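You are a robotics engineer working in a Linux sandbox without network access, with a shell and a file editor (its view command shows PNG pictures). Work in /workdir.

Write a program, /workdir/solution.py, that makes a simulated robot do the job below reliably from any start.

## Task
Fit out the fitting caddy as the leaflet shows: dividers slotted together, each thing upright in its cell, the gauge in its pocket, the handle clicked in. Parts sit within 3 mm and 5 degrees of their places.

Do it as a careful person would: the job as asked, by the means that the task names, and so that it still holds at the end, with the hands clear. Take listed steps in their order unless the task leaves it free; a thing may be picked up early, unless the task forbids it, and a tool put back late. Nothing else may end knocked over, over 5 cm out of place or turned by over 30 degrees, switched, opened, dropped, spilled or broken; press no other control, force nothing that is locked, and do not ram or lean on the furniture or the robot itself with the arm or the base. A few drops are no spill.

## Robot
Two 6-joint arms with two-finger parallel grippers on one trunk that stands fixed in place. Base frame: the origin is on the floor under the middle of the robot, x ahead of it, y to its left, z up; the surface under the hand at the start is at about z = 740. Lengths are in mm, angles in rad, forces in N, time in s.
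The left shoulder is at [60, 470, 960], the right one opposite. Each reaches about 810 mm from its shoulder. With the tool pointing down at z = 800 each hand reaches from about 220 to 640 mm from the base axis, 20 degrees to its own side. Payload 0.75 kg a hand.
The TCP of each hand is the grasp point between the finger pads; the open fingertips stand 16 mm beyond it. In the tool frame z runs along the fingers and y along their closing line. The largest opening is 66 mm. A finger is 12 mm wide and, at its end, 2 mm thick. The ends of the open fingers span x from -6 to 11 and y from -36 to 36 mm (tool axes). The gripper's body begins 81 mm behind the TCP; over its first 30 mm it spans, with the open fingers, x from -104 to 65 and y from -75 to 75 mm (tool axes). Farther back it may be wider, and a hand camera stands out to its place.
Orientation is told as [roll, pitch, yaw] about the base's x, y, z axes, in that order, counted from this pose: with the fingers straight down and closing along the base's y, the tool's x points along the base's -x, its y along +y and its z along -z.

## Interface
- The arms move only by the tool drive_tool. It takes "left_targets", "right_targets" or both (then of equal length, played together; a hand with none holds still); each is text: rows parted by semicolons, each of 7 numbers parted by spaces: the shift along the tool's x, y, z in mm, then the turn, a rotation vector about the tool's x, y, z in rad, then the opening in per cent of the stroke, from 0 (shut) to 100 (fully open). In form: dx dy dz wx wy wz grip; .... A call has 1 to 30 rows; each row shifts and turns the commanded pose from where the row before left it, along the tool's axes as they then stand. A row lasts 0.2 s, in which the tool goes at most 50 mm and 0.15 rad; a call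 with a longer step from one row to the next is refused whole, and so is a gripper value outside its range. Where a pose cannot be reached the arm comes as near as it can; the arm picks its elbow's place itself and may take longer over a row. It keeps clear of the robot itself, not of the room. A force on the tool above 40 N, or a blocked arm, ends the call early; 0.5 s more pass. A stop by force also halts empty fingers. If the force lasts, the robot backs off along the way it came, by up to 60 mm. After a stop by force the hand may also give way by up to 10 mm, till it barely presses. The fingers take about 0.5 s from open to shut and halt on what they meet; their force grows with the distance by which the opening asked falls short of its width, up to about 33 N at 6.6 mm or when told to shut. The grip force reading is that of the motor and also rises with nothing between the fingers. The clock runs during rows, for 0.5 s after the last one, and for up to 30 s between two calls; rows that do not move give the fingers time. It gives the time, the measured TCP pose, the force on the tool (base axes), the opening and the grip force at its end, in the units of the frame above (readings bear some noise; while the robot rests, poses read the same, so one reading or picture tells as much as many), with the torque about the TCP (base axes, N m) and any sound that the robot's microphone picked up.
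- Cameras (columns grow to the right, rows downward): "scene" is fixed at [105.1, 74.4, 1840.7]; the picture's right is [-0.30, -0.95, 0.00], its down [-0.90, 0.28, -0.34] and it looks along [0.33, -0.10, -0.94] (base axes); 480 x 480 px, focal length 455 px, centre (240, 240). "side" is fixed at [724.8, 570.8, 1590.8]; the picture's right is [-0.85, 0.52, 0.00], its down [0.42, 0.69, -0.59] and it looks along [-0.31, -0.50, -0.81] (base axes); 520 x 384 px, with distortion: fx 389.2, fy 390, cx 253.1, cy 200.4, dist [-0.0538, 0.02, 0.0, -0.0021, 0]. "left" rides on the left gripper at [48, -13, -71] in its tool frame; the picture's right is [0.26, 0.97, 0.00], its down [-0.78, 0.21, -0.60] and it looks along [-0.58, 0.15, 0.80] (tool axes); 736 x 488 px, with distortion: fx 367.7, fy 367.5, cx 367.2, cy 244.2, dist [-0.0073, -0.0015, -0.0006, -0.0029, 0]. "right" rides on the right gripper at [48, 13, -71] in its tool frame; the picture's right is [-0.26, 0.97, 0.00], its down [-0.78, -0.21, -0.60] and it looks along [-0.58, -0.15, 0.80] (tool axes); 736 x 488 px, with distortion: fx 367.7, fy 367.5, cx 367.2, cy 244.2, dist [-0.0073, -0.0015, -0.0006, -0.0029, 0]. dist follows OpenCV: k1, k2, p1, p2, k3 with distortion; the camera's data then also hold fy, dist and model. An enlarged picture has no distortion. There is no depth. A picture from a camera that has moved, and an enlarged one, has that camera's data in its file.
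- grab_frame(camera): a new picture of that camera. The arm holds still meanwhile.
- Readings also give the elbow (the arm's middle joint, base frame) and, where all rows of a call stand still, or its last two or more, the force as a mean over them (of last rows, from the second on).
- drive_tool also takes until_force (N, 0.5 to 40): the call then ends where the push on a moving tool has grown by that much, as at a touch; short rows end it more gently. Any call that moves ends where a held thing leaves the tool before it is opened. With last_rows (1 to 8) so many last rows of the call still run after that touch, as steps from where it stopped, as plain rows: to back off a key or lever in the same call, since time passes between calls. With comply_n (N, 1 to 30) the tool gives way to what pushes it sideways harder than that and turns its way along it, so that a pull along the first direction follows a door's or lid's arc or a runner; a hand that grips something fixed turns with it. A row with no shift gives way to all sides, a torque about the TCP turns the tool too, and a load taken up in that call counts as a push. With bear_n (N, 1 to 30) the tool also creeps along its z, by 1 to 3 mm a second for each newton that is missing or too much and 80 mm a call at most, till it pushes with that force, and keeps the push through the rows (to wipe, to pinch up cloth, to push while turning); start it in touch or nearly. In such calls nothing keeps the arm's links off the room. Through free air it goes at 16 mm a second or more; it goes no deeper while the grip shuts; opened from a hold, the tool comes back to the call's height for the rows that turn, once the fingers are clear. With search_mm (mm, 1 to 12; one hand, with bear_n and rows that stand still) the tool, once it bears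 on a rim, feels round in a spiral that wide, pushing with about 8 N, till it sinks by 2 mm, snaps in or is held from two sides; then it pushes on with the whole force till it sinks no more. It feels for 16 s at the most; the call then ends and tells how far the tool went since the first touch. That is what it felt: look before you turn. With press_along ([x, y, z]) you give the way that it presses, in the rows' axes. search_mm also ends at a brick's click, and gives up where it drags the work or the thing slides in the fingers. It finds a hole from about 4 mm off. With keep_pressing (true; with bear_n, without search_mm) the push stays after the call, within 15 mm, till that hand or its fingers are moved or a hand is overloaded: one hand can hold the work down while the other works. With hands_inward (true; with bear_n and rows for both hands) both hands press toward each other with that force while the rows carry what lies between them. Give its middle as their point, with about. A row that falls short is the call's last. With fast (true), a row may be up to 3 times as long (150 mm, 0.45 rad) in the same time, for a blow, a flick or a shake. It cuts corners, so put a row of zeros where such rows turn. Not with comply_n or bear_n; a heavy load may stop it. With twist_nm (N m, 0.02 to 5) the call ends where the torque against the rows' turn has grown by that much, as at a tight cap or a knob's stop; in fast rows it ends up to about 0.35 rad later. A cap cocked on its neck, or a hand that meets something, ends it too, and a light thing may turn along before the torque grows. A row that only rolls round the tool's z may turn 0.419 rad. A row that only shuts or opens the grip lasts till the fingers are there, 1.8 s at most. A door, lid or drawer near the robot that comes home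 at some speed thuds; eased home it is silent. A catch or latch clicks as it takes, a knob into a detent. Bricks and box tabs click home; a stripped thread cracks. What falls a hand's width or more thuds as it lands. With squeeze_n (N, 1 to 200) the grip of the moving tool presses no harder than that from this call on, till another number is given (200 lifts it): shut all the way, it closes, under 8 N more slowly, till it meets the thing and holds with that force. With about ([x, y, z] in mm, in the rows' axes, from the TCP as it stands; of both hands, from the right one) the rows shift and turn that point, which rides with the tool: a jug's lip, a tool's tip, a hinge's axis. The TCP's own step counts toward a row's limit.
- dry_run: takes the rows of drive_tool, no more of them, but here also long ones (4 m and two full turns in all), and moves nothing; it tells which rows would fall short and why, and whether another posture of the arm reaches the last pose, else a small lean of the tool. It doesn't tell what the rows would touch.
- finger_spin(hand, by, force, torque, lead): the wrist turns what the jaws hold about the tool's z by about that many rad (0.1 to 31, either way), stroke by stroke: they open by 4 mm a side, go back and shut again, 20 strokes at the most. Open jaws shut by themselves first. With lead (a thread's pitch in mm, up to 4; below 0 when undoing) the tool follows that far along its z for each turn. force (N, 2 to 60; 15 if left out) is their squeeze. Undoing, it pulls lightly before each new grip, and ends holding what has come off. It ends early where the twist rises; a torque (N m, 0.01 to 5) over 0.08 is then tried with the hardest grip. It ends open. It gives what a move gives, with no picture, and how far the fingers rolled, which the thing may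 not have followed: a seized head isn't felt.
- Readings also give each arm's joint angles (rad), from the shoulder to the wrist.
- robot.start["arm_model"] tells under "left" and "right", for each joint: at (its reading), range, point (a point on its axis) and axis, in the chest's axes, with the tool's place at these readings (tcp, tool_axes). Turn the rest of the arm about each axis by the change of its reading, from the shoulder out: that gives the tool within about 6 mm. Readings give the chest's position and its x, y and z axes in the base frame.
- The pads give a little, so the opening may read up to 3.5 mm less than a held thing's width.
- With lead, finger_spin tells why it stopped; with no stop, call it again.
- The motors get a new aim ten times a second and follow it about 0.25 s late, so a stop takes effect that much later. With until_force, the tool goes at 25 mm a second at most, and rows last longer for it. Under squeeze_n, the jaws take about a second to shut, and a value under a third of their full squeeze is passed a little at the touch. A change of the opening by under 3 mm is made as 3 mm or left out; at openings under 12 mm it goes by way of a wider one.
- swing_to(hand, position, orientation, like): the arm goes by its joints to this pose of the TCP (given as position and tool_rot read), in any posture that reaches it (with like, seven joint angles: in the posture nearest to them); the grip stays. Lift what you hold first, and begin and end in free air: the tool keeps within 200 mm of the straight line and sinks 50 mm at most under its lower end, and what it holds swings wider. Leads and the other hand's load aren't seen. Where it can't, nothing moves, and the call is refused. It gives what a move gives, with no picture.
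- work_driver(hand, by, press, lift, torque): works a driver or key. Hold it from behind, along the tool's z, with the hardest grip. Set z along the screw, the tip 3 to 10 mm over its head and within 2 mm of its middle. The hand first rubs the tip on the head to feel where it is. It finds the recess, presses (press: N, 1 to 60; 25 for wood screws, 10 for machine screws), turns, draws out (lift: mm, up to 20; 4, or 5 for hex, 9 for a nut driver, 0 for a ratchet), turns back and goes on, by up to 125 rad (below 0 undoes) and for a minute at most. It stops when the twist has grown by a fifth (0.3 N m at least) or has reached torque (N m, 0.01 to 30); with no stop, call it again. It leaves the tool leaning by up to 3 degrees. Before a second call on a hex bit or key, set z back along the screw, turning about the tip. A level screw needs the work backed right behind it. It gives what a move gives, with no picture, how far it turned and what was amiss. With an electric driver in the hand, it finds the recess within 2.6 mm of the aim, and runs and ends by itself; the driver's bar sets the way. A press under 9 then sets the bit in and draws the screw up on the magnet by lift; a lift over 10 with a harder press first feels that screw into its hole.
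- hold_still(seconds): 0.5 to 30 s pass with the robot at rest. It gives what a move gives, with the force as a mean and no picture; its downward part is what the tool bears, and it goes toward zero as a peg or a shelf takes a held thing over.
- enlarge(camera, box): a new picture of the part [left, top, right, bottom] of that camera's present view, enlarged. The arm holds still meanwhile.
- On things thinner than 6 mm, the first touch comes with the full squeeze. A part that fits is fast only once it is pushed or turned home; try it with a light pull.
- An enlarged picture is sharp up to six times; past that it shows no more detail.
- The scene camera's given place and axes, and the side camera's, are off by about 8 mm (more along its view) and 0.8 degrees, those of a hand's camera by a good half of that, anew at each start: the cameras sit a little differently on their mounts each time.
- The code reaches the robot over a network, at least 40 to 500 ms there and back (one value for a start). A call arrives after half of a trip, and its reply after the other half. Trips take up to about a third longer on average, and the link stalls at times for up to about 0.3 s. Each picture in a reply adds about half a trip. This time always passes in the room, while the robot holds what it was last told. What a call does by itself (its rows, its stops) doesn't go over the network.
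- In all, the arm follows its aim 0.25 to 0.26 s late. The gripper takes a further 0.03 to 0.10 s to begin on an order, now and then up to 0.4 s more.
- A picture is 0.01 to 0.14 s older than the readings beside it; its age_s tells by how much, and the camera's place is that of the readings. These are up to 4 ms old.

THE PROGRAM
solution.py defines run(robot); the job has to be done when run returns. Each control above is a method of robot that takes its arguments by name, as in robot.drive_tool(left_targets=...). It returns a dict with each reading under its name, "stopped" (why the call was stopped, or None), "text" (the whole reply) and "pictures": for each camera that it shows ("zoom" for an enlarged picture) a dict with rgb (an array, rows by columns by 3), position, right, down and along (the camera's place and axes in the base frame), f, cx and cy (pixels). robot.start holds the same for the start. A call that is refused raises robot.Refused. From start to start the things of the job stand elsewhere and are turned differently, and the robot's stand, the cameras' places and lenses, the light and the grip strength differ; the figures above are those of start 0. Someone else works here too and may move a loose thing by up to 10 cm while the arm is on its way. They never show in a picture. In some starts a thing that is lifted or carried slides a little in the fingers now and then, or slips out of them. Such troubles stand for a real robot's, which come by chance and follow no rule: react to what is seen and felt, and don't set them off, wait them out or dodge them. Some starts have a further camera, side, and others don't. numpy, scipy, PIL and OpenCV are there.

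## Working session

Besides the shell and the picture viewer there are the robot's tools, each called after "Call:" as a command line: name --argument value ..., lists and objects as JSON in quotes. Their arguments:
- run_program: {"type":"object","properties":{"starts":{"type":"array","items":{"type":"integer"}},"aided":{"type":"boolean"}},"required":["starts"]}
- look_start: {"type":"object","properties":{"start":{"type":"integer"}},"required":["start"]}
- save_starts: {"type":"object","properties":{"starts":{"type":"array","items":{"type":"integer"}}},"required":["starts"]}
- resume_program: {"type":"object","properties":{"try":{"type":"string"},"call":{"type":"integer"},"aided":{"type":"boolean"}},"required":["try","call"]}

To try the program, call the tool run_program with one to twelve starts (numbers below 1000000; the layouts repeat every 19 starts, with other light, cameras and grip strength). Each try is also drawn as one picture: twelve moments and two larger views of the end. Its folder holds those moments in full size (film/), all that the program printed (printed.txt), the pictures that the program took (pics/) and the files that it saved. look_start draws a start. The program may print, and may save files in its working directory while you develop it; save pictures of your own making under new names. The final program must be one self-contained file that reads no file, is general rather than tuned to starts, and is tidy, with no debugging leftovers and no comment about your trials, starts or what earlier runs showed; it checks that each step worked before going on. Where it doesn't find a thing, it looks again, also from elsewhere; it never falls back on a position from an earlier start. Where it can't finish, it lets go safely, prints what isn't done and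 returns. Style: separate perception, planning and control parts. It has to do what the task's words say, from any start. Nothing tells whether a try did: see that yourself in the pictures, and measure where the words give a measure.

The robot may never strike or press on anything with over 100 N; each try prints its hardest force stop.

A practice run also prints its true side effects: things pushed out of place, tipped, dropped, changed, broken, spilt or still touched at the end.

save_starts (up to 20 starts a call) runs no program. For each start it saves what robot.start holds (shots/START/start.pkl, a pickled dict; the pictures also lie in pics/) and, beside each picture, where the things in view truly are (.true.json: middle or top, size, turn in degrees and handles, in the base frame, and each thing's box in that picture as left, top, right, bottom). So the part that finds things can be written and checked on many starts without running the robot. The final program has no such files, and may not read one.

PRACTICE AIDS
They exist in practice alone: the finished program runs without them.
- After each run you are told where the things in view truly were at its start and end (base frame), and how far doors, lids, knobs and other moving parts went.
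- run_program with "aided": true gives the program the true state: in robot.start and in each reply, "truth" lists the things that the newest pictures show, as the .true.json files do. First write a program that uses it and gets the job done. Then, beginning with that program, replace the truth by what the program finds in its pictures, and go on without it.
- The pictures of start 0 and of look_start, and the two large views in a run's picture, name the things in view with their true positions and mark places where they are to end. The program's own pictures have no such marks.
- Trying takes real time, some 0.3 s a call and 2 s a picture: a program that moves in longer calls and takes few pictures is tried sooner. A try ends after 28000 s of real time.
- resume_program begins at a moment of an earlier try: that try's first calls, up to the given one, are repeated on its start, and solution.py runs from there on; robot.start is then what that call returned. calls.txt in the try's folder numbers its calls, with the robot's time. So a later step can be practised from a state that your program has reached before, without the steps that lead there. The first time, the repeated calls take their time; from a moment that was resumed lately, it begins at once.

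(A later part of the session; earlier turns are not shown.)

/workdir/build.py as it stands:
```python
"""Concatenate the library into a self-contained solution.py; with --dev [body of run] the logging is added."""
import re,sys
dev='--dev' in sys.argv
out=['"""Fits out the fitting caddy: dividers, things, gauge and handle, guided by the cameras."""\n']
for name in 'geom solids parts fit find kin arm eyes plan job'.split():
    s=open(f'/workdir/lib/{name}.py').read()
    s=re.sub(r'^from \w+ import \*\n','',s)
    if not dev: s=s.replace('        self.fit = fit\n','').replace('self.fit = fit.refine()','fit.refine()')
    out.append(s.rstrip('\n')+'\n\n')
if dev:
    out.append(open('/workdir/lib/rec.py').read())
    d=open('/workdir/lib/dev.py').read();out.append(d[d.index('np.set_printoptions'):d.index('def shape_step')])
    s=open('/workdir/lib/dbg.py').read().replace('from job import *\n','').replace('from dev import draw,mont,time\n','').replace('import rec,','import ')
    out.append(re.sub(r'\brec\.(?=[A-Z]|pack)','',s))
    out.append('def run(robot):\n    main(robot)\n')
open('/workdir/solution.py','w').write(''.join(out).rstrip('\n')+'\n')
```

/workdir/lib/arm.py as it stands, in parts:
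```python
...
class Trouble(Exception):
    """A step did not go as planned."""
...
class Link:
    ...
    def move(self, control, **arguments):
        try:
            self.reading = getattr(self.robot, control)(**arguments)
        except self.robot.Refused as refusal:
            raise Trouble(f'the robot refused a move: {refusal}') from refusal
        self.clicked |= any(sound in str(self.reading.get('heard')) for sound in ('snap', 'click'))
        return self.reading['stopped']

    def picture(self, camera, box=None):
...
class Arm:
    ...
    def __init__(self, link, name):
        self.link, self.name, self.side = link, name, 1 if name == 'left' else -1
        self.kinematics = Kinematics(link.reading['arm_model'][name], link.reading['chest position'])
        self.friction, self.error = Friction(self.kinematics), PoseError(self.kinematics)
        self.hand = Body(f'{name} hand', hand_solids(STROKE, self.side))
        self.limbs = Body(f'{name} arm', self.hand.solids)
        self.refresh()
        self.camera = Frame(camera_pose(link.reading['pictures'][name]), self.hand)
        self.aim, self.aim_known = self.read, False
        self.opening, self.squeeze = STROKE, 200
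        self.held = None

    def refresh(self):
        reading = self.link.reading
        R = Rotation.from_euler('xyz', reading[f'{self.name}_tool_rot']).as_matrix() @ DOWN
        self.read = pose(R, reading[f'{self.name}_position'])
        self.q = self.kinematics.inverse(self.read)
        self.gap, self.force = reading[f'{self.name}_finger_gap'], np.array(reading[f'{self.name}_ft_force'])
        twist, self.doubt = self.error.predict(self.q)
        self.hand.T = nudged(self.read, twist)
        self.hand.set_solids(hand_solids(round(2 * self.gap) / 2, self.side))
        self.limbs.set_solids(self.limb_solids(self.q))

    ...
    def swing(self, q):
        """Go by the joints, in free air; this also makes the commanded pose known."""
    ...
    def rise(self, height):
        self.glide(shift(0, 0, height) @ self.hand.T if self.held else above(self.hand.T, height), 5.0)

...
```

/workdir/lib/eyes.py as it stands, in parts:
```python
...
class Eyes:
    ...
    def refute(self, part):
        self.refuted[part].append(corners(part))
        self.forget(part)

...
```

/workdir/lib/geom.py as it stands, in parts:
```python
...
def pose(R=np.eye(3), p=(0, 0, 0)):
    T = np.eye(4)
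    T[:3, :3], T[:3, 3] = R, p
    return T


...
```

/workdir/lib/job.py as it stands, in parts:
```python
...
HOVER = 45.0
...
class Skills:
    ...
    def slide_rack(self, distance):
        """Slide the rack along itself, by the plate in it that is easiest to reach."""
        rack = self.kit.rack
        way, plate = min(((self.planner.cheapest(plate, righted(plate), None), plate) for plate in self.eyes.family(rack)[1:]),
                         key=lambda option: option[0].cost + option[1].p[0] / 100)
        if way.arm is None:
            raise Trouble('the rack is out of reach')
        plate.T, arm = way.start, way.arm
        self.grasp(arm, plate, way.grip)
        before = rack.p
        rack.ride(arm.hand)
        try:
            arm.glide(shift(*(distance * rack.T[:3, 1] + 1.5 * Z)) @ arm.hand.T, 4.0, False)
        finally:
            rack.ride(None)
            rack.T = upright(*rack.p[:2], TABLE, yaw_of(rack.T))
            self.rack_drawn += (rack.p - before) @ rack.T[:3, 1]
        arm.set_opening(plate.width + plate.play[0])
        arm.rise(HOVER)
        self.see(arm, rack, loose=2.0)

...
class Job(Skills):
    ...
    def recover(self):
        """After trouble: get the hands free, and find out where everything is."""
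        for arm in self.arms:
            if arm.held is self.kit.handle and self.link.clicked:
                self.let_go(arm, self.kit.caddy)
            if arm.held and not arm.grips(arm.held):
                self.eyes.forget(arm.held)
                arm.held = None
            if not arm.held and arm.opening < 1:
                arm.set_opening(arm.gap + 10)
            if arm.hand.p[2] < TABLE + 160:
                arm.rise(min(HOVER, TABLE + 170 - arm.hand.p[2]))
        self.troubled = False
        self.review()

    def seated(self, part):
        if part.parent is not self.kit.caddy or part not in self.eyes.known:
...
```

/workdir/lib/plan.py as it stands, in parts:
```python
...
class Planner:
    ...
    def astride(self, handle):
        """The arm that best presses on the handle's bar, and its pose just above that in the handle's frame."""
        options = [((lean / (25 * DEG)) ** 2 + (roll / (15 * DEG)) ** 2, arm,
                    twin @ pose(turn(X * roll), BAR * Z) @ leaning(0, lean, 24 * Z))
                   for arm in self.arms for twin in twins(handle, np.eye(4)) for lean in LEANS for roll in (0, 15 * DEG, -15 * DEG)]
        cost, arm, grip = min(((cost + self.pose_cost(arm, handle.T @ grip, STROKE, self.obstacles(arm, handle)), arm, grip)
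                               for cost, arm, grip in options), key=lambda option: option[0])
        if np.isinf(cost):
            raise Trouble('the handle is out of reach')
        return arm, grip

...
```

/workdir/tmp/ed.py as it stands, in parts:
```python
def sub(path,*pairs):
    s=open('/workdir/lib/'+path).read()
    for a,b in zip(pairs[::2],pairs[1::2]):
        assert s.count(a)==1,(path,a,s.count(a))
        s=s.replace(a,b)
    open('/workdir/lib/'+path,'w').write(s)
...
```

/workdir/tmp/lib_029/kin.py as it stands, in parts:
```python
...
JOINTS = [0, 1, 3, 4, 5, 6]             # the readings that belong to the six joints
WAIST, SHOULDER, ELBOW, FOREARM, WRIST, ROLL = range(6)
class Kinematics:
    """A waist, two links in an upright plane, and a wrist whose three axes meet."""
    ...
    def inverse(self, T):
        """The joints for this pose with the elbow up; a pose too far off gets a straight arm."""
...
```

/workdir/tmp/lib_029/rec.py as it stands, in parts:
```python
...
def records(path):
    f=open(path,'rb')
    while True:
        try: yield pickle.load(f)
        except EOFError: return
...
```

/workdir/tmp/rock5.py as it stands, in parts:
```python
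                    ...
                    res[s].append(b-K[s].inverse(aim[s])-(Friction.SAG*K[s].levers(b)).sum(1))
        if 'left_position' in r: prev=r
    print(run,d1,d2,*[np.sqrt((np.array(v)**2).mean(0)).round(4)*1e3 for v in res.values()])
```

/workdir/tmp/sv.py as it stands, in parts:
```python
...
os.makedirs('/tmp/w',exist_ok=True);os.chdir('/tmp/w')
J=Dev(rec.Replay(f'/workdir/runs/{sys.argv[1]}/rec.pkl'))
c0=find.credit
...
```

```bash
cd /workdir; cat lib/parts.py lib/kin.py
```

```text
from solids import *

# ======================================================================================
# The kit: colours and shapes of its parts, and where the leaflet puts them.
# Each part's frame lies in the middle of its foot, with x along its length.
# ======================================================================================

COLOURS = dict(table=(140, 150, 165), robot=(45, 45, 48), finger=(48, 48, 52), walnut=(100, 76, 63),
               felt=(62, 95, 80), brass=(150, 120, 42), hole=(55, 36, 12), maple=(201, 184, 148),
               oak=(158, 122, 82), gauge=(76, 125, 198), beige=(197, 178, 147), black=(55, 54, 55),
               blue=(60, 80, 158), grey=(146, 153, 174), white=(210, 216, 212), red=(174, 60, 66),
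               purple=(102, 72, 155), orange=(214, 124, 50), green=(72, 122, 88), pink=(223, 148, 186),
               yellow=(230, 201, 70), teal=(58, 143, 163), brown=(114, 90, 74), print=(150, 160, 155))

FLOOR, RIM = 6.0, 35.4                  # heights of the caddy's floor and walls
POCKET, SEAT = 22.0, 11.7               # heights of the floors of the pocket and of the sockets
LONG_SLOTS, SHORT_SLOTS = (-26, 26), (-52, 0, 52)
SOCKET = 124.0                          # half the span of the handle's legs
BAR = 99.0                              # from the ends of the legs to the bar's axis


def comb(half_length, ys, low, high, cuts):
    """Corners of the teeth that remain of a strip along x between notches with chamfered mouths."""
    neck = high - np.copysign(2.7, high - low)
    teeth = []
    for a, b in zip((None, *cuts), (*cuts, None)):
        outline = []
        for cut, side in ((a, 1), (b, -1)):
            if cut is None:
                outline += [(-side * half_length, low), (-side * half_length, high)]
            else:
                outline += [(cut + side * 2.55, low), (cut + side * 2.55, neck), (cut + side * 3.6, high)]
        teeth.append(np.array([(x, y, z) for x, z in outline for y in ys]))
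    return teeth


def divider_solids(half_length, cuts, back, notch, mouth):
    return [box((-half_length, half_length), (-2, 2), (back, notch), 'maple')] + [
        Block(tooth, 'maple') for tooth in comb(half_length, (-2, 2), notch, mouth, cuts)]


def caddy_solids():
    solids = [box((-106, 106), (-80, 80), (0, FLOOR), 'felt', drawn=False)]
    cheek = [(2, POCKET), (2, 32.3), (3, 34.9), (5.1, 34.9), (5.1, POCKET)]
    for s in (-1, 1):
        solids += [box((-114, 114), (s * 80, s * 88), (0, RIM), 'walnut'),
                   box((s * 106, s * 114), (-80, 80), (0, RIM), 'walnut'),
                   box((s * 76.7, s * 79.2), (-95.1, -91.1), (POCKET, 35), 'brass'),
                   prism([(s * y - 93.1, z) for y, z in cheek], 0, (-79.2, 79.2), 'brass'),
                   *lathe([(9.95, 0), (9.95, 35.7)], 'brass', s * SOCKET), disc(4.3, 35.72, 'hole', s * SOCKET)]
        solids += [Block(t, 'walnut') for t in comb(106, (s * 76, s * 80), FLOOR, RIM, SHORT_SLOTS)]
        solids += [Block(t[:, [1, 0, 2]], 'walnut') for t in comb(76, (s * 102.1, s * 106), FLOOR, RIM, LONG_SLOTS)]
    return solids + [box((-79.2, 79.2), (-98.2, -88), (0, POCKET), 'brass')]


def handle_solids():
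    solids = [Round((-40, 0, BAR), (40, 0, BAR), 10.2, 10.2, 'walnut', rims=())]
    bend = [(SOCKET - 17.5 + 17.5 * np.cos(a), BAR - 17.5 + 17.5 * np.sin(a)) for a in np.linspace(0, np.pi / 2, 4)]
    path = [(SOCKET, 0), *bend, (49.7, BAR)]
    for s in (-1, 1):
        solids += [Round((s * a[0], 0, a[1]), (s * b[0], 0, b[1]), 3.67, 3.67, 'brass', rims=() if a[1] else (0,))
                   for a, b in zip(path, path[1:])]
        solids.append(Round((s * 40, 0, BAR), (s * 49.7, 0, BAR), 10.2, 7.7, 'walnut', rims=(1,)))
    return solids


def reel_solids(colour):
    return (lathe([(17, 0), (17, 4.2)], 'beige') + lathe([(15.5, 4.2), (15.5, 50.8)], colour)
            + lathe([(17, 50.8), (17, 55)], 'beige')
            + [disc(14.8, 55.02, colour), disc(4.6, 55.04, 'beige'), disc(3.2, 55.06, 'hole')])


def printing(radius, height):
    """The patch of a lid that bears lettering, and so has no one colour."""
    return Round((0, 0, height), (0, 0, height + 0.1), radius, radius, 'print', drawn=False)


def pot_solids(colour, lid_radius, height):
    return (lathe([(18, 0), (18, height - 9)], colour) + lathe([(lid_radius, height - 9), (lid_radius, height)], colour)
            + [disc(16.2, height + 0.02, 'white'), disc(15, height + 0.04, colour), printing(8, height)])


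@functools.lru_cache(maxsize=None)
def hand_solids(gap, side):
    """In the tool's frame: the fingers' blades, their carriages, then the rail, the motor and
    the two camera mounts. `side` is 1 for the left hand and -1 for the right."""
    blade = [(-1.1, 0, 15.9), (8.8, 0, 15.9), (-1.1, 1.4, 15.9), (8.8, 1.4, 15.9),
             (-22, 5.5, -45), (20.4, 6.7, -45), (-14, 27.6, -45), (21.2, 27.6, -45)]
    carriage = [(-22, 5.5, -45), (25, 6, -45), (-14, 28, -45), (25, 28, -45), (30, 7, -54), (30, 34, -54),
                (-34, 7, -81), (34, 7, -81), (-30, 42, -81), (34, 42, -81)]
    solids = [Block([(x, s * (y + gap / 2), z) for x, y, z in corners], material, drawn=False)
              for corners, material in ((blade, 'finger'), (carriage, 'robot')) for s in (-1, 1)]
    for solid in solids[:2]:
        solid.edges = solid.points[[[0, 1], [0, 4], [1, 5], [3, 7]]]
    housing = [((-20, 28), (-75, 75), (-103, -81)), ((-34, 38), (-36, 36), (-225, -100)),
               ((-104, -25), (-32, 32), (-138, -103)), ((30, 65), (-13 * side - 12, -13 * side + 12), (-100, -79))]
    return solids + [box(*spans, 'robot', drawn=False) for spans in housing]


class Part(Body):
    """A body with its size, the turn after which it looks the same (0: round), and its place
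    in the caddy's frame."""

    def __init__(self, name, solids, size, period, place=None):
        super().__init__(name, solids)
        self.length, self.width, self.height = size
        self.period, self.place = period, place
        self.rests = [np.eye(4)]                    # the ways it may rest on the table
        self.homes = []                             # the (support, pose) of each place that can hold it
        self.grip_height, self.grip_places, self.grip_rolls, self.grip_depths = self.height - 8, (0,), (0,), (0,)
        self.side_grips = []                        # the (x, z, yaw) at which it is picked up when it lies
        self.play, self.squeeze = (18, 6), 14       # how much wider the fingers come and go; their force

    def breadth(self, hand):
        """How wide it is between the fingers of a hand that has this pose in its frame."""
        return self.width


class Thing(Part):
    """What stands in a cell."""

    def __init__(self, name, colour, solids, width, height, grip_depth, grip_height=None, period=0.0):
        super().__init__(name, solids, (width, width, height), period)
        self.colour = colour
        self.rests.append(pose(turn(Y * np.pi / 2), (-height / 2, 0, width / 2)))
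        self.grip_height, self.grip_depths = grip_height or self.grip_height, (grip_depth, 0)
        self.side_grips = [(0, 11, np.pi / 2), (0, 11, -np.pi / 2)]


class Slotted(Part):
    """What goes in by its two ends, which lie `tip` from its middle. The first end is set down
    `setback` short of its place, and gropes along and across its slot by `groping`."""

    def __init__(self, name, solids, size, place, tip, setback, groping):
        super().__init__(name, solids, size, np.pi, place)
        self.tip, self.setback, self.groping = tip, setback, groping
        self.rests = [pose(turn(X * np.pi / 2), (0, self.height / 2, self.width / 2))]
        self.squeeze = 200


class Plate(Slotted):
    def __init__(self, name, solids, size, place, grip_places, setback=1.5, groping=1.5):
        super().__init__(name, solids, size, place, size[0] / 2, setback, (0, groping))
        self.grip_places, self.play = grip_places, (32, 12)
        ends = np.outer([self.tip - 25, self.tip - 9], [1, -1]).ravel()
        self.side_grips = list(itertools.product(ends, [self.height / 2], (0, np.pi)))

    def breadth(self, hand):
        return self.height if abs(hand[2, 1]) > 0.7 else self.width


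class Handle(Slotted):
    def __init__(self):
        super().__init__('handle', handle_solids(), (255, 20, BAR + 10), shift(0, 0, SEAT), SOCKET, 0.0, (2.2, 2.2))
        self.grip_height, self.grip_depths, self.play = BAR, (9, 0), (26, 20)
        self.side_grips = list(itertools.product((30, -30), [BAR], (0, np.pi)))
        self.grip_rolls = np.array([0, 15, -15, 30, -30, 42, -42, 54, -54]) * DEG


def make_things():
    """The things in the order of their cells. Those with domes are gripped below these."""
    needle_case = lathe([(16.1, 0), (16.1, 34)], 'orange') + lathe([(17.3, 34), (17.3, 49.8), (12.8, 54.5), (4, 57)], 'orange')
    pincushion = lathe([(19.2, 0), (19.2, 22.1)], 'walnut') + lathe([(19.2, 22.1), (17.8, 33), (14.2, 41), (5, 46.3)], 'pink')
    chalk_box = [box((-18.9, 18.9), (-18.9, 18.9), (0, 47.5), 'teal'), printing(13, 47.5)]
    return [*(Thing(f'{colour} reel', colour, reel_solids(colour), 34, 55, 6)
              for colour in ('black', 'blue', 'grey', 'white', 'red', 'purple')),
            Thing('needle case', 'orange', needle_case, 35, 57, 5, grip_height=45),
            Thing('button pot', 'green', pot_solids('green', 19, 48), 38, 48, 4),
            Thing('pincushion', 'pink', pincushion, 38.4, 45, 5, grip_height=34),
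            Thing('yellow pot', 'yellow', lathe([(19.1, 0), (19.1, 39), (16.3, 44)], 'yellow'), 38, 44, 3),
            Thing('chalk box', 'teal', chalk_box, 37.8, 47.5, 3, period=np.pi / 2),
            Thing('pin pot', 'brown', pot_solids('brown', 18.6, 44), 37.2, 44, 2)]


class Kit:
    """All parts; `steps` lists the loose ones in the leaflet's order."""

    def __init__(self):
        self.caddy = Part('caddy', caddy_solids(), (268, 196, RIM), 2 * np.pi)
        self.rack = Part('rack', [box((-45, 45), (-130, 130), (0, 13.6), 'oak')], (211, 260, 34), 2 * np.pi)
        bosses = [solid for s in (-1, 1) for solid in lathe([(8.9, 5), (8.9, 22)], 'oak', s * SOCKET)]
        self.stand = Part('stand', [box((-135, 135), (-25, 25), (0, 5), 'oak'), *bosses], (270, 50, 5), np.pi)
        longs = [Plate(f'long divider {i + 1}', divider_solids(105.5, SHORT_SLOTS, 0, 13.7, 28), (211, 4, 28),
                       shift(0, y, FLOOR), (-15, -36, 15)) for i, y in enumerate(LONG_SLOTS)]
        shorts = [Plate(f'short divider {i + 1}', divider_solids(79.5, LONG_SLOTS, 28, 14.3, 0), (159, 4, 28),
                        upright(x, 0, FLOOR, np.pi / 2), (0, -48)) for i, x in enumerate(SHORT_SLOTS)]
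        self.gauge = Plate('gauge', [box((-75, 75), (-1.5, 1.5), (0, 32), 'gauge')], (150, 3, 32),
                           shift(0, -93.1, POCKET), (0, -25), 4.0, 2.5)
        self.dividers, self.things, self.handle = longs + shorts, make_things(), Handle()
        self.steps = self.dividers + self.things + [self.gauge, self.handle]
        self.parts = [self.caddy, self.rack, self.stand] + self.steps

        cells = [shift(x, y, FLOOR) for y in (52, 0, -52) for x in (-78, -26, 26, 78)]
        for thing, cell in zip(self.things, cells):
            thing.place, thing.homes = cell, [(self.caddy, cell) for cell in cells]
        slots = [shift(0, y, 6) for y in range(-105, 106, 42)]
        for plate, slot in zip([self.gauge, shorts[0], longs[0], shorts[1], shorts[2], longs[1]], slots):
            plate.parent, plate.local = self.rack, slot
            plate.homes = [(self.rack, slot) for slot in slots] + [(self.caddy, plate.place)]
        self.handle.parent, self.handle.local = self.stand, shift(0, 0, 5)
        self.handle.homes = [(self.stand, self.handle.local), (self.caddy, self.handle.place)]


def corners(part, margin=0.0):
    """The corners of the box around a part."""
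    spans = [(-part.length / 2 - margin, part.length / 2 + margin), (-part.width / 2 - margin, part.width / 2 + margin),
             (0, part.height + margin)]
    return apply(part.T, list(itertools.product(*spans)))


def lying(T):
    return tilt_of(T) > 1
from find import *

# ======================================================================================
# Models of an arm: its kinematics, the lag of its soft joints, and where its hand truly is.
# ======================================================================================

JOINTS = [0, 1, 3, 4, 5, 6]             # the readings that belong to the six joints
WAIST, SHOULDER, ELBOW, FOREARM, WRIST, ROLL = range(6)


class Kinematics:
    """A waist, two links in an upright plane, and a wrist whose three axes meet."""

    UPPER, FORE, HAND = np.array([59.5, 0, 300]), 300.0, 199.7

    def __init__(self, model, chest):
        self.shoulder = np.add(model['point'][1], chest) * Z + np.multiply(model['point'][0], X + Y)
        self.sense = np.sign(model['axis'][0][2])
        self.limits = np.array(model['range'])[JOINTS]

    def links(self, q):
        """The tool's pose, and a point on each joint's axis with its direction."""
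        R, axes = np.eye(3), []
        for angle, axis in zip(q, (self.sense * Z, Y, Y, self.sense * Z, Y, self.sense * Z)):
            axes.append(R @ axis)
            R = R @ turn(axis * angle)
            if len(axes) == 2:
                elbow = self.shoulder + R @ self.UPPER
        wrist = elbow + self.FORE * self.sense * axes[FOREARM]
        points = [self.shoulder, self.shoulder, elbow, wrist, wrist, wrist]
        return pose(R, wrist + self.HAND * R[:, 2]), np.array(points), np.array(axes)

    def forward(self, q):
        return self.links(q)[0]

    def jacobian(self, q):
        T, points, axes = self.links(q)
        return np.vstack([np.cross(axes, T[:3, 3] - points).T, axes.T])

    def inverse(self, T):
        """The joints for this pose with the elbow up; a pose too far off gets a straight arm."""
        x, y, z = T[:3, 3] - self.HAND * T[:3, 2] - self.shoulder
        upper, kink = norm(self.UPPER), np.arctan2(self.UPPER[0], self.UPPER[2])
        bend = np.arccos(np.clip((x * x + y * y + z * z - upper ** 2 - self.FORE ** 2) / (2 * upper * self.FORE), -1, 1))
        waist = np.arctan2(y, x)
        shoulder = np.arctan2(np.hypot(x, y), z) - np.arctan2(self.FORE * np.sin(bend), upper + self.FORE * np.cos(bend)) - kink
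        M = turn(-Y * (shoulder + bend + kink)) @ turn(-Z * waist) @ T[:3, :3]
        return np.array([self.sense * waist, shoulder, bend + kink, self.sense * np.arctan2(M[1, 2], M[0, 2]),
                         np.arccos(np.clip(M[2, 2], -1, 1)), self.sense * np.arctan2(M[2, 1], -M[2, 0])])

    def ease(self, q):
        """The least angle that is left to a joint's limit, a straight elbow or a straight wrist."""
        return min((q - self.limits[:, 0]).min(), (self.limits[:, 1] - q).min(), q[ELBOW] - 0.42, q[WRIST] - 0.12)

    def levers(self, q):
        """For each joint, the levers (m) of the elbow, the wrist and the tool under gravity."""
        T, points, axes = self.links(q)
        weights = np.array([points[ELBOW], points[WRIST], T[:3, 3]])
        levers = np.einsum('jwk,jk->jw', np.cross(weights - points[:, None], -Z), axes) / 1000
        levers[ELBOW:, 0] = 0
        return levers


class Friction:
    """How far each joint rests from its command: gravity pulls it down, and friction holds it
    back by a band. What this leaves unexplained in the latest moves is kept as a bias."""

    SAG = np.array([[0, 0, 0], [17.5, 20, 12.5], [0, 16.2, 10.8], [0, 0, 80], [0, 0, 45], [0, 0, 0]]) / 1000
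    BAND = np.array([2.4, 3.0, 6.0, 3.0, 3.0, 3.2]) / 1000
    STIFFNESS = np.array([60, 230, 200, 15, 37, 15])        # N m per rad

    def __init__(self, kinematics):
        self.kinematics = kinematics
        self.bias = np.zeros(6)

    def sag_and_band(self, q):
        sag = (self.SAG * self.kinematics.levers(q)).sum(1)
        return sag + self.bias, self.BAND + 0.58 * abs(sag) * (np.arange(6) == SHOULDER)

    def command(self, q, push):
        """The command that brings the joints to q, where `push` is the way each moves (-1 to 1)."""
        sag, band = self.sag_and_band(q)
        return q - sag + push * band

    def learn(self, start, commands, reached):
        self.bias *= np.exp(-abs(reached - start))
        sag, band = self.sag_and_band(reached)
        q, moved = start, False
        for command in commands:
            moved = moved | (abs(command + sag - q) > band)
            q = np.clip(q, command + sag - band, command + sag + band)
        self.bias += 0.3 * moved * np.clip(reached - q, -0.008, 0.008)


class PoseError:
    """The twist from where the hand is read to where the cameras saw it: a Gaussian process
    over the joint angles, with offsets of the joints and of the tool as its trend."""

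    OFFSETS = np.array([0.4, 0.6, 0.6, 1.5, 1.5, 1.5]) * DEG
    FIXED, LOCAL, NOISE = (np.repeat([mm, deg * DEG], 3) for mm, deg in ((6, 1.5), (2.5, 0.7), (1.0, 0.3)))

    def __init__(self, kinematics):
        self.kinematics = kinematics
        self.samples = []

    def trend(self, q):
        axes = np.kron(np.eye(2), self.kinematics.forward(q)[:3, :3])
        return np.hstack([self.kinematics.jacobian(q) * self.OFFSETS, axes * self.FIXED, np.diag(self.FIXED)])

    def kernel(self, qs, trends, q, trend):
        near = np.exp(-0.5 * ((np.reshape(qs, (-1, 6)) - q) ** 2 @ [1, 1, 1, 0.4, 0.4, 0.2]) / 0.35 ** 2)
        return trends @ trend.T + np.kron(near[:, None], np.diag(self.LOCAL ** 2))

    def add(self, q, twist, doubt):
        """The newest sample is followed exactly, so that small moves after a look are true to it."""
        self.samples = [s for s in self.samples if norm(s[0] - q) > 0.1][-39:] + [(q, twist, doubt, self.trend(q))]
        self.qs, twists, doubts, trends = zip(*self.samples)
        self.trends = np.vstack(trends)
        K = np.hstack([self.kernel(self.qs, self.trends, q, trend) for q, trend in zip(self.qs, trends)])
        for i, doubt in enumerate(doubts):
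            K[6 * i:6 * i + 6, 6 * i:6 * i + 6] += (doubt + np.diag(self.NOISE ** 2)) * (0.003 if i == len(doubts) - 1 else 1)
        self.inverse = np.linalg.inv(K)
        self.weights = self.inverse @ np.concatenate(twists)

    def predict(self, q):
        """The twist at these joint angles, and its covariance."""
        trend = self.trend(q)
        prior = self.kernel([q], trend, q, trend) + np.diag((0.7 * self.NOISE) ** 2)
        if not self.samples:
            return np.zeros(6), prior
        k = self.kernel(self.qs, self.trends, q, trend)
        return k.T @ self.weights, prior - k.T @ self.inverse @ k
```

```bash
cd /workdir; cat lib/dbg.py lib/drop.py lib/rec.py tmp/log.sh tmp/ed.py
```

```text
"""Development only."""
import os,sys;os.environ['OMP_NUM_THREADS']='1'
from job import *
from dev import draw,mont,time
import rec,pickle,traceback
S=np.array([1,1,1,57.3,57.3,57.3])
class Dev(Job):
    LIMIT=4500
    KEEP=('rack_drawn','troubled');TRIES=7
    def __init__(s,robot):
        if not isinstance(robot,rec.Replay): robot=rec.Recorder(robot)
        super().__init__(robot);s.robot=robot;s.k=0;s.start_path=os.path.abspath('rec.pkl');os.makedirs('dbg',exist_ok=True);s.direct=True;s.grip=np.eye(4)
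        nt=s.planner.next_transfer;pic=s.link.picture;s.pics=[];s.snap=True;s.t0=time.time()
        def picture(*a):
            if time.time()-s.t0>s.LIMIT: raise rec.End('watchdog')
            s.pics=s.pics[-9:]+[pic(*a)];return s.pics[-1]
        s.link.picture=picture
        def next_transfer(part):
            s.way,s.direct=way,direct=nt(part);g=way.grip
            if way.arm: print(part.name,way.arm.name,'direct' if direct else 'HANDOVER','cost %.1f lean %.0f'%(way.cost,np.degrees(np.arccos(-(way.start@g)[2,2]))*np.sign(g[0,2]+1e-6)),apply(g,PADS).round(),'cpu %.0f t %.0f'%(time.process_time(),s.link.reading['t']),flush=True)
            return way,direct
        s.planner.next_transfer=next_transfer;mt=s.planner.meeting;g0=s.eyes.guesses
        def meeting(giver,part):
            t=time.time();w=mt(giver,part);s.direct=True
            print('MEETING',part.name,giver.name,'cost %.1f'%w.cost,*([w.goal[:3,3],'yaw %.0f'%(yaw_of(w.goal)/DEG),'pads',apply(w.start@w.grip,PADS).round(),'z',(w.start@w.grip)[:3,2]] if w.arm else []),'%.0fs'%(time.time()-t),flush=True)
            return w
        s.planner.meeting=meeting
    def shot(s,tag):
        f=s.eyes.fit;s.k+=1
        cv2.imwrite('dbg/%03d.jpg'%s.k,np.hstack([cv2.resize(draw(f,v),(736,488)) for v in f.views]),[cv2.IMWRITE_JPEG_QUALITY,85])
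        return '#%d c%d %s'%(s.k,s.robot.n,tag)
    def approach(s,arm,part,grip): s.grip=grip;super().approach(arm,part,grip)
    def see(s,arm,part,observer=None,loose=1.0):
        fr=sys._getframe(1);fr=fr.f_back if fr.f_code.co_name in('measure','see') else fr;tag=fr.f_code.co_name[:5]+str(fr.f_lineno)
        st=s.state();s.pics=[]
        try: super().see(arm,part,observer,loose)
        finally:
            s.debug(tag,arm,part);st.update(k=s.k,tag=tag,args=(arm.name,part.name,observer and observer.name,loose),pics=rec.pack({'pictures':dict(enumerate(s.pics))}),grip=s.grip)
            if s.snap: pickle.dump(st,open('looks.pkl','ab'))
    def debug(s,tag,arm,part):
        f=s.eyes.fit;o=s.shot(tag)+' sup '+'/'.join('%.2f'%f.support(part,v)[0] for v in f.views)+' all '+'/'.join('%.2f'%f.support(None,v)[0] for v in f.views)
        if part.place is None: print(' ',o);return
        goal=s.kit.caddy.T@part.place if s.direct or s.way.goal is None else s.way.goal;P=shift(*apply(s.grip,PADS))
        e=twist_between(np.eye(4),inv(part.T@s.grip)@arm.hand.T) if tag[:5]=='appro' else misplacement(part,goal)
        if arm.held: o+=' gap %.1f sl %s'%(arm.gap,(twist_between(inv(s.grip)@P,part.local@P)*S).round(1))
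        print(' ',o,(e*S).round(1),flush=True)
    def slide_rack(s,d): print('SLIDE RACK',d);super().slide_rack(d)
    def review(s):
        old={b:b.T for b in s.eyes.known};print('REVIEW c%d'%s.robot.n);super().review()
        for b in s.kit.parts:
            if b not in s.eyes.known: print('   missing',b.name)
            elif b not in old or b.parent is None and norm(b.p-old[b][:3,3])>4: print('   found',b.name,b.parent and b.parent.name,b.p.round(),'x',b.T[:3,0],'z',b.T[:3,2],'tilt %.0f'%(tilt_of(b.T)/DEG),'moved',round(norm(b.p-old[b][:3,3])) if b in old else '?')
    def inspect(s):
        super().inspect();f=s.eyes.fit;print('INSPECT',s.shot(''),'caddy %.2f'%f.support(s.kit.caddy)[0])
        for p in s.kit.steps:
            if p in f.targets: print('   %-16s %.2f %4.0f'%(p.name,*f.support(p)),(misplacement(p,s.kit.caddy.T@p.place)*S).round(1),'' if s.in_place(p) else 'NOT IN PLACE')
    def insist(s,*a):
        n=s.robot.n;r=super().insist(*a)
        if s.robot.n>n: s.save()
        return r
    def advance(s,part):
        s.tries=getattr(s,'tries',collections.Counter());s.tries[part]+=1
        if s.tries[part]>1: s.save()
        if s.tries[part]>s.TRIES: raise rec.End('too many tries')
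        try: super().advance(part)
        except Hopeless as e: raise rec.End(str(e))
    def seek(s,part):
        s.save();print('SEEK',part.name);super().seek(part)
    def state(s):
        return dict(parts={b.name:(b.T,b.parent.name if b.parent else None) for b in s.kit.parts},known=[b.name for b in s.eyes.known],overhead=s.eyes.overhead.T,table=s.planner.table,
            arms=[(a.camera.local,a.error.samples,a.friction.bias,a.aim,a.aim_known,a.opening,a.squeeze,a.held.name if a.held else None) for a in s.arms],
            measured=[b.name for b in s.eyes.measured],shades={b.name:v for b,v in s.eyes.shades.items()},refuted={b.name:v for b,v in s.eyes.refuted.items()},
            reading={k:v for k,v in s.link.reading.items() if k!='pictures'},start=s.start_path,n=s.robot.n,clicked=s.link.clicked,extra={k:getattr(s,k) for k in s.KEEP})
    def save(s):
        pickle.dump(s.state(),open('state_%d.pkl'%s.robot.n,'wb'));print('  saved at call',s.robot.n)
def resumed(robot,path,cls=None):
    st=pickle.load(open('/workdir/runs/'+path,'rb')) if isinstance(path,str) else path
    J=(cls or Dev)(rec.Replay(st['start']));J.start_path=st['start'];J.link.reading=st['reading']
    if robot: J.robot=J.link.robot=robot if isinstance(robot,rec.Replay) else rec.Recorder(robot)
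    J.robot.n=st['n'];J.link.clicked=st.get('clicked',False)
    by={b.name:b for b in J.kit.parts+[a.hand for a in J.arms]}
    for a,(cam,samples,bias,a.aim,a.aim_known,a.opening,a.squeeze,held) in zip(J.arms,st['arms']):
        a.friction.bias=bias*(abs(bias).max()<.1);a.camera.local=cam;a.error.samples=samples[:-1];a.error.add(*samples[-1][:3]);a.held=by.get(held);a.refresh()
    for b in J.kit.parts: b.parent=None;b.T=st['parts'][b.name][0]
    for b in J.kit.parts: b.ride(by.get(st['parts'][b.name][1]))
    J.eyes.known=[by[n] for n in st['known']];J.eyes.overhead.T=st['overhead'];J.planner.table=st['table']
    J.eyes.measured={by[n] for n in st.get('measured',st['known'])};J.eyes.shades={b:st.get('shades',{}).get(b.name,features(COLOURS[b.colour])) for b in J.kit.things};J.eyes.refuted.update({by[n]:v for n,v in st.get('refuted',{}).items()})
    for k,v in st['extra'].items(): setattr(J,k,v)
    return J

def main(robot,path=None,todo=None,cls=None):
    J=resumed(robot,path,cls) if path else (cls or Dev)(robot)
    for a in J.arms:
        def press(q,f,a=a,p=a.press):
            try: p(q,f)
            finally: print('   press',f[2],'force',a.force,'moved',(twist_between(a.kinematics.forward(q),a.read)*S).round(1),'gap',a.gap,J.link.reading.get('heard'))
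        a.press=press
    try:
        try: todo(J) if todo else J.assemble() if path else J.work()
        except Hopeless as e: print('Stopping',e)
        J.once(J.withdraw)
    except rec.End as e: print('END',e)
    except Exception: print(traceback.format_exc())
    print({k:(n,round(t)) for k,(n,t) in rec.TIMES.items()})
    print('UNDONE',[p.name for p in J.kit.steps if not J.in_place(p)],'calls',J.robot.n,'t %.0f real %.0f cpu %.0f'%(J.link.reading['t'],time.time()-J.t0,time.process_time()))
    print('\n'*1200)
"""Development only: lets parts fall on purpose, to practise the recovery."""
from dbg import *
class Drop(Dev):
    LIMIT=2400;TRIES=6
    drops={}
    def take(s,arm,part,grip):
        if part.name not in s.drops: return super().take(arm,part,grip)
        h,tilt,aside=s.drops.pop(part.name);rise=arm.rise;arm.rise=lambda _:rise(h)
        try: super().take(arm,part,grip)
        finally: del arm.rise
        if tilt or aside:
            ax=arm.hand.T[:3,1];arm.glide(nudged(arm.hand.T,np.r_[aside*part.T[:3,1],-np.sign(np.cross(ax,arm.hand.T[:3,2])[2]+1e-9)*-ax*tilt*DEG]))
        print('DROP',part.name,part.p.round(),'c',s.robot.n);arm.set_opening(part.width+4)
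        raise Trouble('dropped')
def scenario(robot,plan,path=None):
    n=int(os.getcwd().split('start')[-1])
    def todo(J):
        if not path: J.once(J.survey);print('missing',[p.name for p in J.eyes.missing()])
        by={p.name:p for p in J.kit.steps}
        for name,*d in plan[n]:
            if d: J.drops[name]=d
            try: J.fit([by[name]])
            except (rec.End,Hopeless) as e:
                print('FAILED',name,e)
                if 'watchdog' in str(e) or any(a.held for a in J.arms): return
    main(robot,path,todo,Drop)
"""Development only: records every reply of the robot so that a run can be replayed offline."""
import time,collections;TIMES=collections.defaultdict(lambda:[0,0])
import pickle,cv2,numpy as np,copy,sys
def pack(r):
    r=dict(r)
    r['pictures']={k:{**p,'rgb':cv2.imencode('.png',np.ascontiguousarray(p['rgb']))[1]} for k,p in r.get('pictures',{}).items()}
    return r
def unpack(r):
    r=dict(r);r['pictures']={k:{**p,'rgb':cv2.imdecode(p['rgb'],1)} for k,p in r['pictures'].items()};return r
class Recorder:
    def __init__(s,robot):
        s.r=robot;s.start=robot.start;s.Refused=robot.Refused;s.f=open('rec.pkl','wb');pickle.dump(('start',{},pack(robot.start)),s.f);s.n=0
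    def __getattr__(s,name):
        def call(**kw):
            t0=time.time()
            try: r=getattr(s.r,name)(**kw);TIMES[name][0]+=1;TIMES[name][1]+=round(time.time()-t0,2)
            except s.Refused as e:
                pickle.dump((name,kw,str(e)),s.f);s.f.flush();s.n+=1;raise
            pickle.dump((name,kw,pack(r)),s.f);s.f.flush();s.n+=1
            if r.get('stopped'): print('   STOP',s.n,r['stopped'][:110])
            return r
        return call
def records(path):
    f=open(path,'rb')
    while True:
        try: yield pickle.load(f)
        except EOFError: return
class End(BaseException): pass
class Replay:
    class Refused(Exception): pass
    def __init__(s,path,until=10**9):
        s.it=records(path);s.start=unpack(next(s.it)[2]);s.n=0;s.until=until
    def __getattr__(s,name):
        def call(**kw):
            if s.n>=s.until: raise End('until')
            try: n,k,r=next(s.it)
            except StopIteration: raise End('end of record')
            s.n+=1
            if n!=name or k.get('camera')!=kw.get('camera'): raise End('diverged at %d: %s vs %s'%(s.n,name,n))
            if isinstance(r,str): raise s.Refused(r)
            return unpack(r)
        return call
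#!/bin/bash
# short digest of runs
for d in "$@"; do echo "== $d"; grep -v '^$' /workdir/runs/$d/printed.txt | grep -v '^  #' | grep -v '^   [a-z]* [a-z]*.* \[.*\] $' | grep -v 'saved at' | sed 's/ cpu [0-9]* t / t/; s/; the commanded.*//' | cut -c1-170; done
def sub(path,*pairs):
    s=open('/workdir/lib/'+path).read()
    for a,b in zip(pairs[::2],pairs[1::2]):
        assert s.count(a)==1,(path,a,s.count(a))
        s=s.replace(a,b)
    open('/workdir/lib/'+path,'w').write(s)
def span(path,a,b,new):
    s=open('/workdir/lib/'+path).read();assert s.count(a)==1,(a,s.count(a));i=s.index(a);j=s.index(b,i+1) if b else len(s)
    open('/workdir/lib/'+path,'w').write(s[:i]+new+s[j:])
```

```bash
cd /workdir; cat > tmp/oor.py <<'E'
import sys;sys.path.insert(0,'/workdir/lib')
from dbg import *
import glob
for d in sorted(glob.glob('runs/030_start*'))+sorted(glob.glob('runs/029_start*')):
    it=rec.records(d+'/rec.pkl');st=next(it)[2]
    K={n:Kinematics(st['arm_model'][n],st['chest position']) for n in('left','right')}
    worst=0
    for i,(n,k,r) in enumerate(it):
        if isinstance(r,str): print(d,i+1,'REFUSED',r[:200]);continue
        if 'left_position' not in r: continue
        for a in K:
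            R=Rotation.from_euler('xyz',r[f'{a}_tool_rot']).as_matrix()@DOWN
            q=K[a].inverse(pose(R,r[f'{a}_position']));j=np.array(r[f'{a}_joint angles'])[JOINTS]
            e=abs(q-j).max()
            if e>.2: print(d,i+1,a,'mismatch',q.round(2),j.round(2))
            else: worst=max(worst,e)
        if 'out of reach' in r['text'] or ('force' in str(r['stopped'])): print(d,i+1,n,r['stopped'],'|',r['text'][:420].replace('\n',' / '))
    print(d,'worst',round(worst,3))
E
OMP_NUM_THREADS=1 python tmp/oor.py 2>&1 | cut -c1-600 | head -80
```

```text
runs/030_start0 worst 0.004
runs/030_start10 worst 0.006
runs/030_start13 26 right mismatch [ 0.64  0.36  2.56 -3.08  0.8   3.1 ] [ 0.64  0.36  2.56  0.06 -0.8  -0.04]
runs/030_start13 27 right mismatch [ 0.64  0.38  2.57 -3.08  0.86  3.1 ] [ 0.64  0.38  2.57  0.06 -0.86 -0.04]
runs/030_start13 28 right mismatch [ 0.64  0.38  2.57 -3.09  0.86  3.1 ] [ 0.64  0.38  2.57  0.06 -0.86 -0.04]
runs/030_start13 29 right mismatch [ 0.63  0.18  2.58 -3.06  0.67  3.07] [ 0.63  0.18  2.58  0.08 -0.67 -0.07]
runs/030_start13 30 right mismatch [ 0.19 -0.79  2.22 -0.62  1.69  0.18] [ 0.19 -0.78  2.22  2.52 -1.7  -2.96]
runs/030_start13 31 right mismatch [ 0.17 -0.79  2.18 -0.52  1.74  0.08] [ 0.17 -0.78  2.17  2.62 -1.74 -3.06]
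runs/030_start13 31 drive_tool None | t: 69.5 / left_position: [173.5, 473.0, 1129.2] / left_tool_rot: [0.003, -0.002, -0.497] / left_ft_force: [0.1, -0.3, 0.3] / left_torque: [0.0, 0.0, 0.05] / left_finger_gap: 66.0 / left_grip_force: 0.1 / left_joint angles: [-0.023, -0.768, 0.0, 1.957, -0.002, 1.95, -0.52] / left_elbow: [-105.9, 466.0, 1216.9] / right_position: [197.0, -545.2, 1093.8] / right_tool_rot: [-0.504, -0.074, 0.012] / right_ft_force: [1.6, 0.0, -6.6] / right_torque
runs/030_start13 42 right mismatch [-0.07  0.66  1.55 -0.68  0.94  0.26] [-0.07  0.65  1.55  2.46 -0.94 -2.88]
runs/030_start13 43 right mismatch [-0.41  0.63  1.38 -0.93  1.05  0.38] [-0.41  0.63  1.37  2.22 -1.05 -2.76]
runs/030_start13 43 drive_tool stopped in row 9 (right hand): the force on the tool passed its limit at 50 N (the readings are from after the stop); the commanded pose is now the measured one | t: 103.5 / left_position: [173.5, 472.9, 1129.3] / left_tool_rot: [0.003, -0.002, -0.497] / left_ft_force: [-1.2, 0.8, 0.3] / left_torque: [0.0, 0.02, -0.02] / left_finger_gap: 66.0 / left_grip_force: 0.0 / left_joint angles: [-0.023, -0.768, 0.0, 1.957, -0.002, 1.95, -0.522] / left_elbow: [-105.9, 466.0, 1216.9] / right_position: [504.5, -811.8, 904.4] / right_tool_rot: [-0.803, -0.185, -0.258] / right
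runs/030_start13 44 right mismatch [-0.36  0.05  1.89 -0.62  1.35  0.09] [-0.36  0.05  1.89  2.52 -1.35 -3.06]
runs/030_start13 44 drive_tool None | t: 106.6 / left_position: [173.5, 473.0, 1129.3] / left_tool_rot: [0.003, -0.002, -0.497] / left_ft_force: [-0.4, 0.3, -1.4] / left_torque: [-0.04, 0.03, 0.03] / left_finger_gap: 66.0 / left_grip_force: 0.1 / left_joint angles: [-0.023, -0.768, 0.0, 1.957, -0.002, 1.95, -0.522] / left_elbow: [-105.9, 466.0, 1216.9] / right_position: [334.0, -696.3, 983.8] / right_tool_rot: [-0.6, 0.147, -0.307] / right_ft_force: [12.2, -4.8, -1.8] / right_t
runs/030_start13 worst 0.008
runs/030_start4 73 drive_tool None | t: 121.8 / left_position: [511.3, 326.0, 972.7] / left_tool_rot: [-0.056, -0.258, -2.257] / left_ft_force: [-5.7, 0.9, -0.9] / left_torque: [0.02, -0.15, 0.03] / left_finger_gap: 65.9 / left_grip_force: 0.1 / left_joint angles: [0.223, 0.539, 0.0, 1.103, 0.204, 1.665, -2.039] / left_elbow: [260.0, 425.0, 1186.9] / right_position: [603.4, -197.6, 816.4] / right_tool_rot: [0.035, -0.824, 0.457] / right_ft_force: [10.1, 3.6, -11.3] / right_tor
runs/030_start4 76 drive_tool None | t: 125.1 / left_position: [511.4, 325.9, 972.7] / left_tool_rot: [-0.056, -0.258, -2.257] / left_ft_force: [-4.6, 0.9, 0.2] / left_torque: [0.0, -0.09, 0.02] / left_finger_gap: 65.9 / left_grip_force: 0.0 / left_joint angles: [0.223, 0.539, 0.0, 1.101, 0.206, 1.665, -2.039] / left_elbow: [260.0, 425.0, 1186.9] / right_position: [605.7, -198.7, 818.8] / right_tool_rot: [0.038, -0.839, 0.449] / right_ft_force: [7.6, 3.2, -9.0] / right_torque:
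runs/030_start4 93 drive_tool stopped in row 3 (right hand): the force on the tool passed its limit at 44 N (the readings are from after the stop); the commanded pose is now the measured one | t: 165.8 / left_position: [173.3, 474.1, 1131.9] / left_tool_rot: [0.005, -0.001, -0.496] / left_ft_force: [0.7, 0.3, -0.9] / left_torque: [-0.05, -0.02, -0.03] / left_finger_gap: 65.9 / left_grip_force: 0.0 / left_joint angles: [-0.03, -0.764, 0.0, 1.946, -0.003, 1.957, -0.527] / left_elbow: [-104.9, 465.0, 1218.1] / right_position: [641.8, -174.5, 761.5] / right_tool_rot: [-0.015, -0.424, 0.502] / righ
runs/030_start4 worst 0.039
runs/030_start7 worst 0.004
runs/030_start8 worst 0.004
runs/029_start40 worst 0.006
runs/029_start42 worst 0.007
runs/029_start45 worst 0.008
runs/029_start47 worst 0.007
runs/029_start52 worst 0.007
runs/029_start56 worst 0.007
runs/029_start63 worst 0.006
runs/029_start65 worst 0.006
```

```bash
cd /workdir; cat > tmp/oor2.py <<'E'
import sys;sys.path.insert(0,'/workdir/lib')
from dbg import *
d=sys.argv[1];a,b=int(sys.argv[2]),int(sys.argv[3])
it=rec.records(d+'/rec.pkl');st=next(it)[2]
for i,(n,k,r) in enumerate(it):
    if a<=i+1<=b and not isinstance(r,str) and 'right_position' in r:
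        print(i+1,n,len(str(k).split(';')),r['right_position'],r['right_joint angles'],r['right_finger_gap'],r['stopped'],'|',r['text'][r['text'].index('chest axes')+80:][:400].replace('\n',' / ') if 'chest axes' in r['text'] else '')
        if i+1==73: print(list(r.keys()))
E
OMP_NUM_THREADS=1 python tmp/oor2.py runs/030_start4 66 94 | cut -c1-500; tmp/log.sh 030_start4 | head -30
```

```text
66 drive_tool 5 [611.3, -195.2, 810.3] [0.461, 0.843, 0.0, 1.14, 0.005, 0.759, -0.007] 56.5 None | 
67 drive_tool 5 [611.4, -194.4, 798.6] [0.463, 0.864, 0.0, 1.143, 0.005, 0.735, -0.007] 56.5 None | 
68 drive_tool 5 [610.3, -194.6, 783.4] [0.463, 0.89, 0.0, 1.147, 0.009, 0.712, -0.01] 56.5 None | 
69 drive_tool 13 [610.6, -195.6, 783.9] [0.459, 0.89, 0.0, 1.145, 0.016, 0.716, -0.012] 56.5 None | 
71 drive_tool 3 [610.7, -195.6, 784.1] [0.459, 0.89, 0.0, 1.145, 0.016, 0.716, -0.012] 35.6 None | 
72 drive_tool 10 [610.7, -196.5, 821.9] [0.459, 0.826, 0.0, 1.133, 0.01, 0.791, -0.009] 35.6 None | 
73 drive_tool 30 [603.4, -197.6, 816.4] [0.452, 0.695, 0.0, 1.606, 1.133, 0.044, -1.138] 35.6 None | 
['stopped', 'text', 't', 'left_position', 'left_tool_rot', 'left_ft_force', 'left_torque', 'left_finger_gap', 'left_grip_force', 'left_joint angles', 'left_elbow', 'right_position', 'right_tool_rot', 'right_ft_force', 'right_torque', 'right_finger_gap', 'right_grip_force', 'right_joint angles', 'right_elbow', 'right hand out of reach, approached as far as the arm can', "right joints allow a turn about the tool's z of", 'chest position', 'chest axes', 'pictures']
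74 drive_tool 3 [604.4, -197.6, 817.9] [0.45, 0.695, 0.0, 1.604, 1.295, 0.044, -1.297] 35.6 None | 
75 drive_tool 3 [605.7, -198.7, 818.7] [0.45, 0.695, 0.0, 1.607, 1.522, 0.037, -1.522] 42.5 None | 
76 drive_tool 13 [605.7, -198.7, 818.8] [0.45, 0.695, 0.0, 1.607, 1.522, 0.037, -1.522] 42.5 None | 
77 drive_tool 22 [605.7, -198.7, 819.7] [0.449, 0.691, 0.0, 1.609, 1.522, 0.037, -1.522] 42.5 None | 
78 drive_tool 25 [170.7, -467.4, 1090.1] [0.052, -0.799, 0.0, 2.108, -0.017, 1.861, -0.442] 42.5 None | 
89 drive_tool 23 [634.8, -181.2, 775.7] [0.468, 1.035, 0.0, 0.874, -0.007, 0.864, 0.017] 65.5 None | 
91 drive_tool 7 [635.7, -177.9, 762.9] [0.471, 1.059, 0.0, 0.876, -0.005, 0.824, 0.016] 55.1 None | 
92 drive_tool 4 [640.0, -175.6, 760.6] [0.469, 1.063, 0.0, 0.883, -0.003, 0.782, -0.01] 55.4 None | 
93 drive_tool 8 [641.8, -174.5, 761.5] [0.471, 1.065, 0.0, 0.881, -0.005, 0.771, -0.028] 55.4 stopped in row 3 (right hand): the force on the tool passed its limit at 44 N (the readings are from after the stop); the commanded pose is now the measured one | ops so far: 1, the hardest at 44 N / stopped in row 3 (right hand): the force on the tool passed its limit at 44 N (the readings are from after the stop); the commanded pose is now the measured one
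94 drive_tool 11 [647.0, -171.6, 828.2] [0.471, 0.96, 0.0, 0.869, 0.0, 0.853, -0.019] 55.1 None |  the hardest at 44 N
== 030_start4
missing []
blue reel right direct cost 0.6 lean 12 [ 1.  0. 41.] t4
Trying again: the blue reel is not where it should be.
REVIEW c20
   found blue reel None [371. -70. 740.] x [1. 0. 0.] z [0. 0. 1.] tilt 0 moved ?
blue reel right direct cost 0.7 lean 12 [ 1.  0. 41.] t33
pincushion right direct cost 4.3 lean 21 [ 0.  0. 34.] t94
DROP pincushion [ 626. -190.  781.] c 74
Trying again: the pincushion has left the fingers.
REVIEW c76
   found pincushion None [ 643. -183.  740.] x [ 1. -0.  0.] z [0. 0. 1.] tilt 0 moved ?
pincushion right direct cost 5.1 lean 21 [ 0.  0. 34.] t136
   STOP 93 stopped in row 3 (right hand): the force on the tool passed its limit at 44 N (the readings are from after the
Trying again: the right arm was stopped: stopped in row 3 (right hand): the force on the tool passed its limit at 44 N (the readings are from after the stop)
REVIEW c94
pincushion right direct cost 5.1 lean 21 [ 0.  0. 34.] t177
{'swing_to': (3, 3), 'grab_frame': (25, 22), 'enlarge': (46, 30), 'drive_tool': (74, 126)}
UNDONE ['long divider 1', 'long divider 2', 'short divider 1', 'short divider 2', 'short divider 3', 'black reel', 'grey reel', 'white reel', 'red reel', 'purple reel', '
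```

```bash
cd /workdir; cat > tmp/e1.py <<'E'
from ed import *
sub('arm.py',"""        return self.reading['stopped']
""","""        return self.reading['stopped'] or ('a pose was out of reach' if 'out of reach' in self.reading['text'] else None)
""",
"""        self.q = self.kinematics.inverse(self.read)
""","""        self.q = self.kinematics.inverse(self.read)
        self.overturned = reading[f'{self.name}_joint angles'][JOINTS[WRIST]] < 0       # the wrist is bent backward
""",
"""        self.refresh()
        self.aim = self.read if stopped else aim
""","""        overturned = self.overturned
        self.refresh()
        if self.overturned and not overturned:
            stopped = stopped or 'its wrist has turned over'
        self.aim = self.read if stopped else aim
""")
sub('job.py',"""                arm.rise(min(HOVER, TABLE + 170 - arm.hand.p[2]))
""","""                arm.rise(min(HOVER, TABLE + 170 - arm.hand.p[2]))
            if arm.overturned:
                arm.rise(2 * HOVER)
                arm.swing(arm.q)
""",
"""        if way.arm is None:
            raise Trouble(f'the {part.name} is out of reach')
""","""        if way.arm is None:
            self.eyes.refute(part)
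            raise Trouble(f'no hand can take the {part.name} where it seems to be')
""")
E
cd tmp && python e1.py && cd .. && python build.py --dev && OMP_NUM_THREADS=1 timeout 500 python tmp/mock.py "[0]" 2>&1 | tail -8
```

```text
0 l0/1 l12/2 l0/1 l12/2 l21/4 r28/3 r21/1 r12/1 r0/1 r21/1 r12/1 r0/0 r0/1 r12/3s r0/2 r0/1 r12/1 I2 l0/1 l26/1 Pr0 I2 rows 2657 ease 0.14 20s
```

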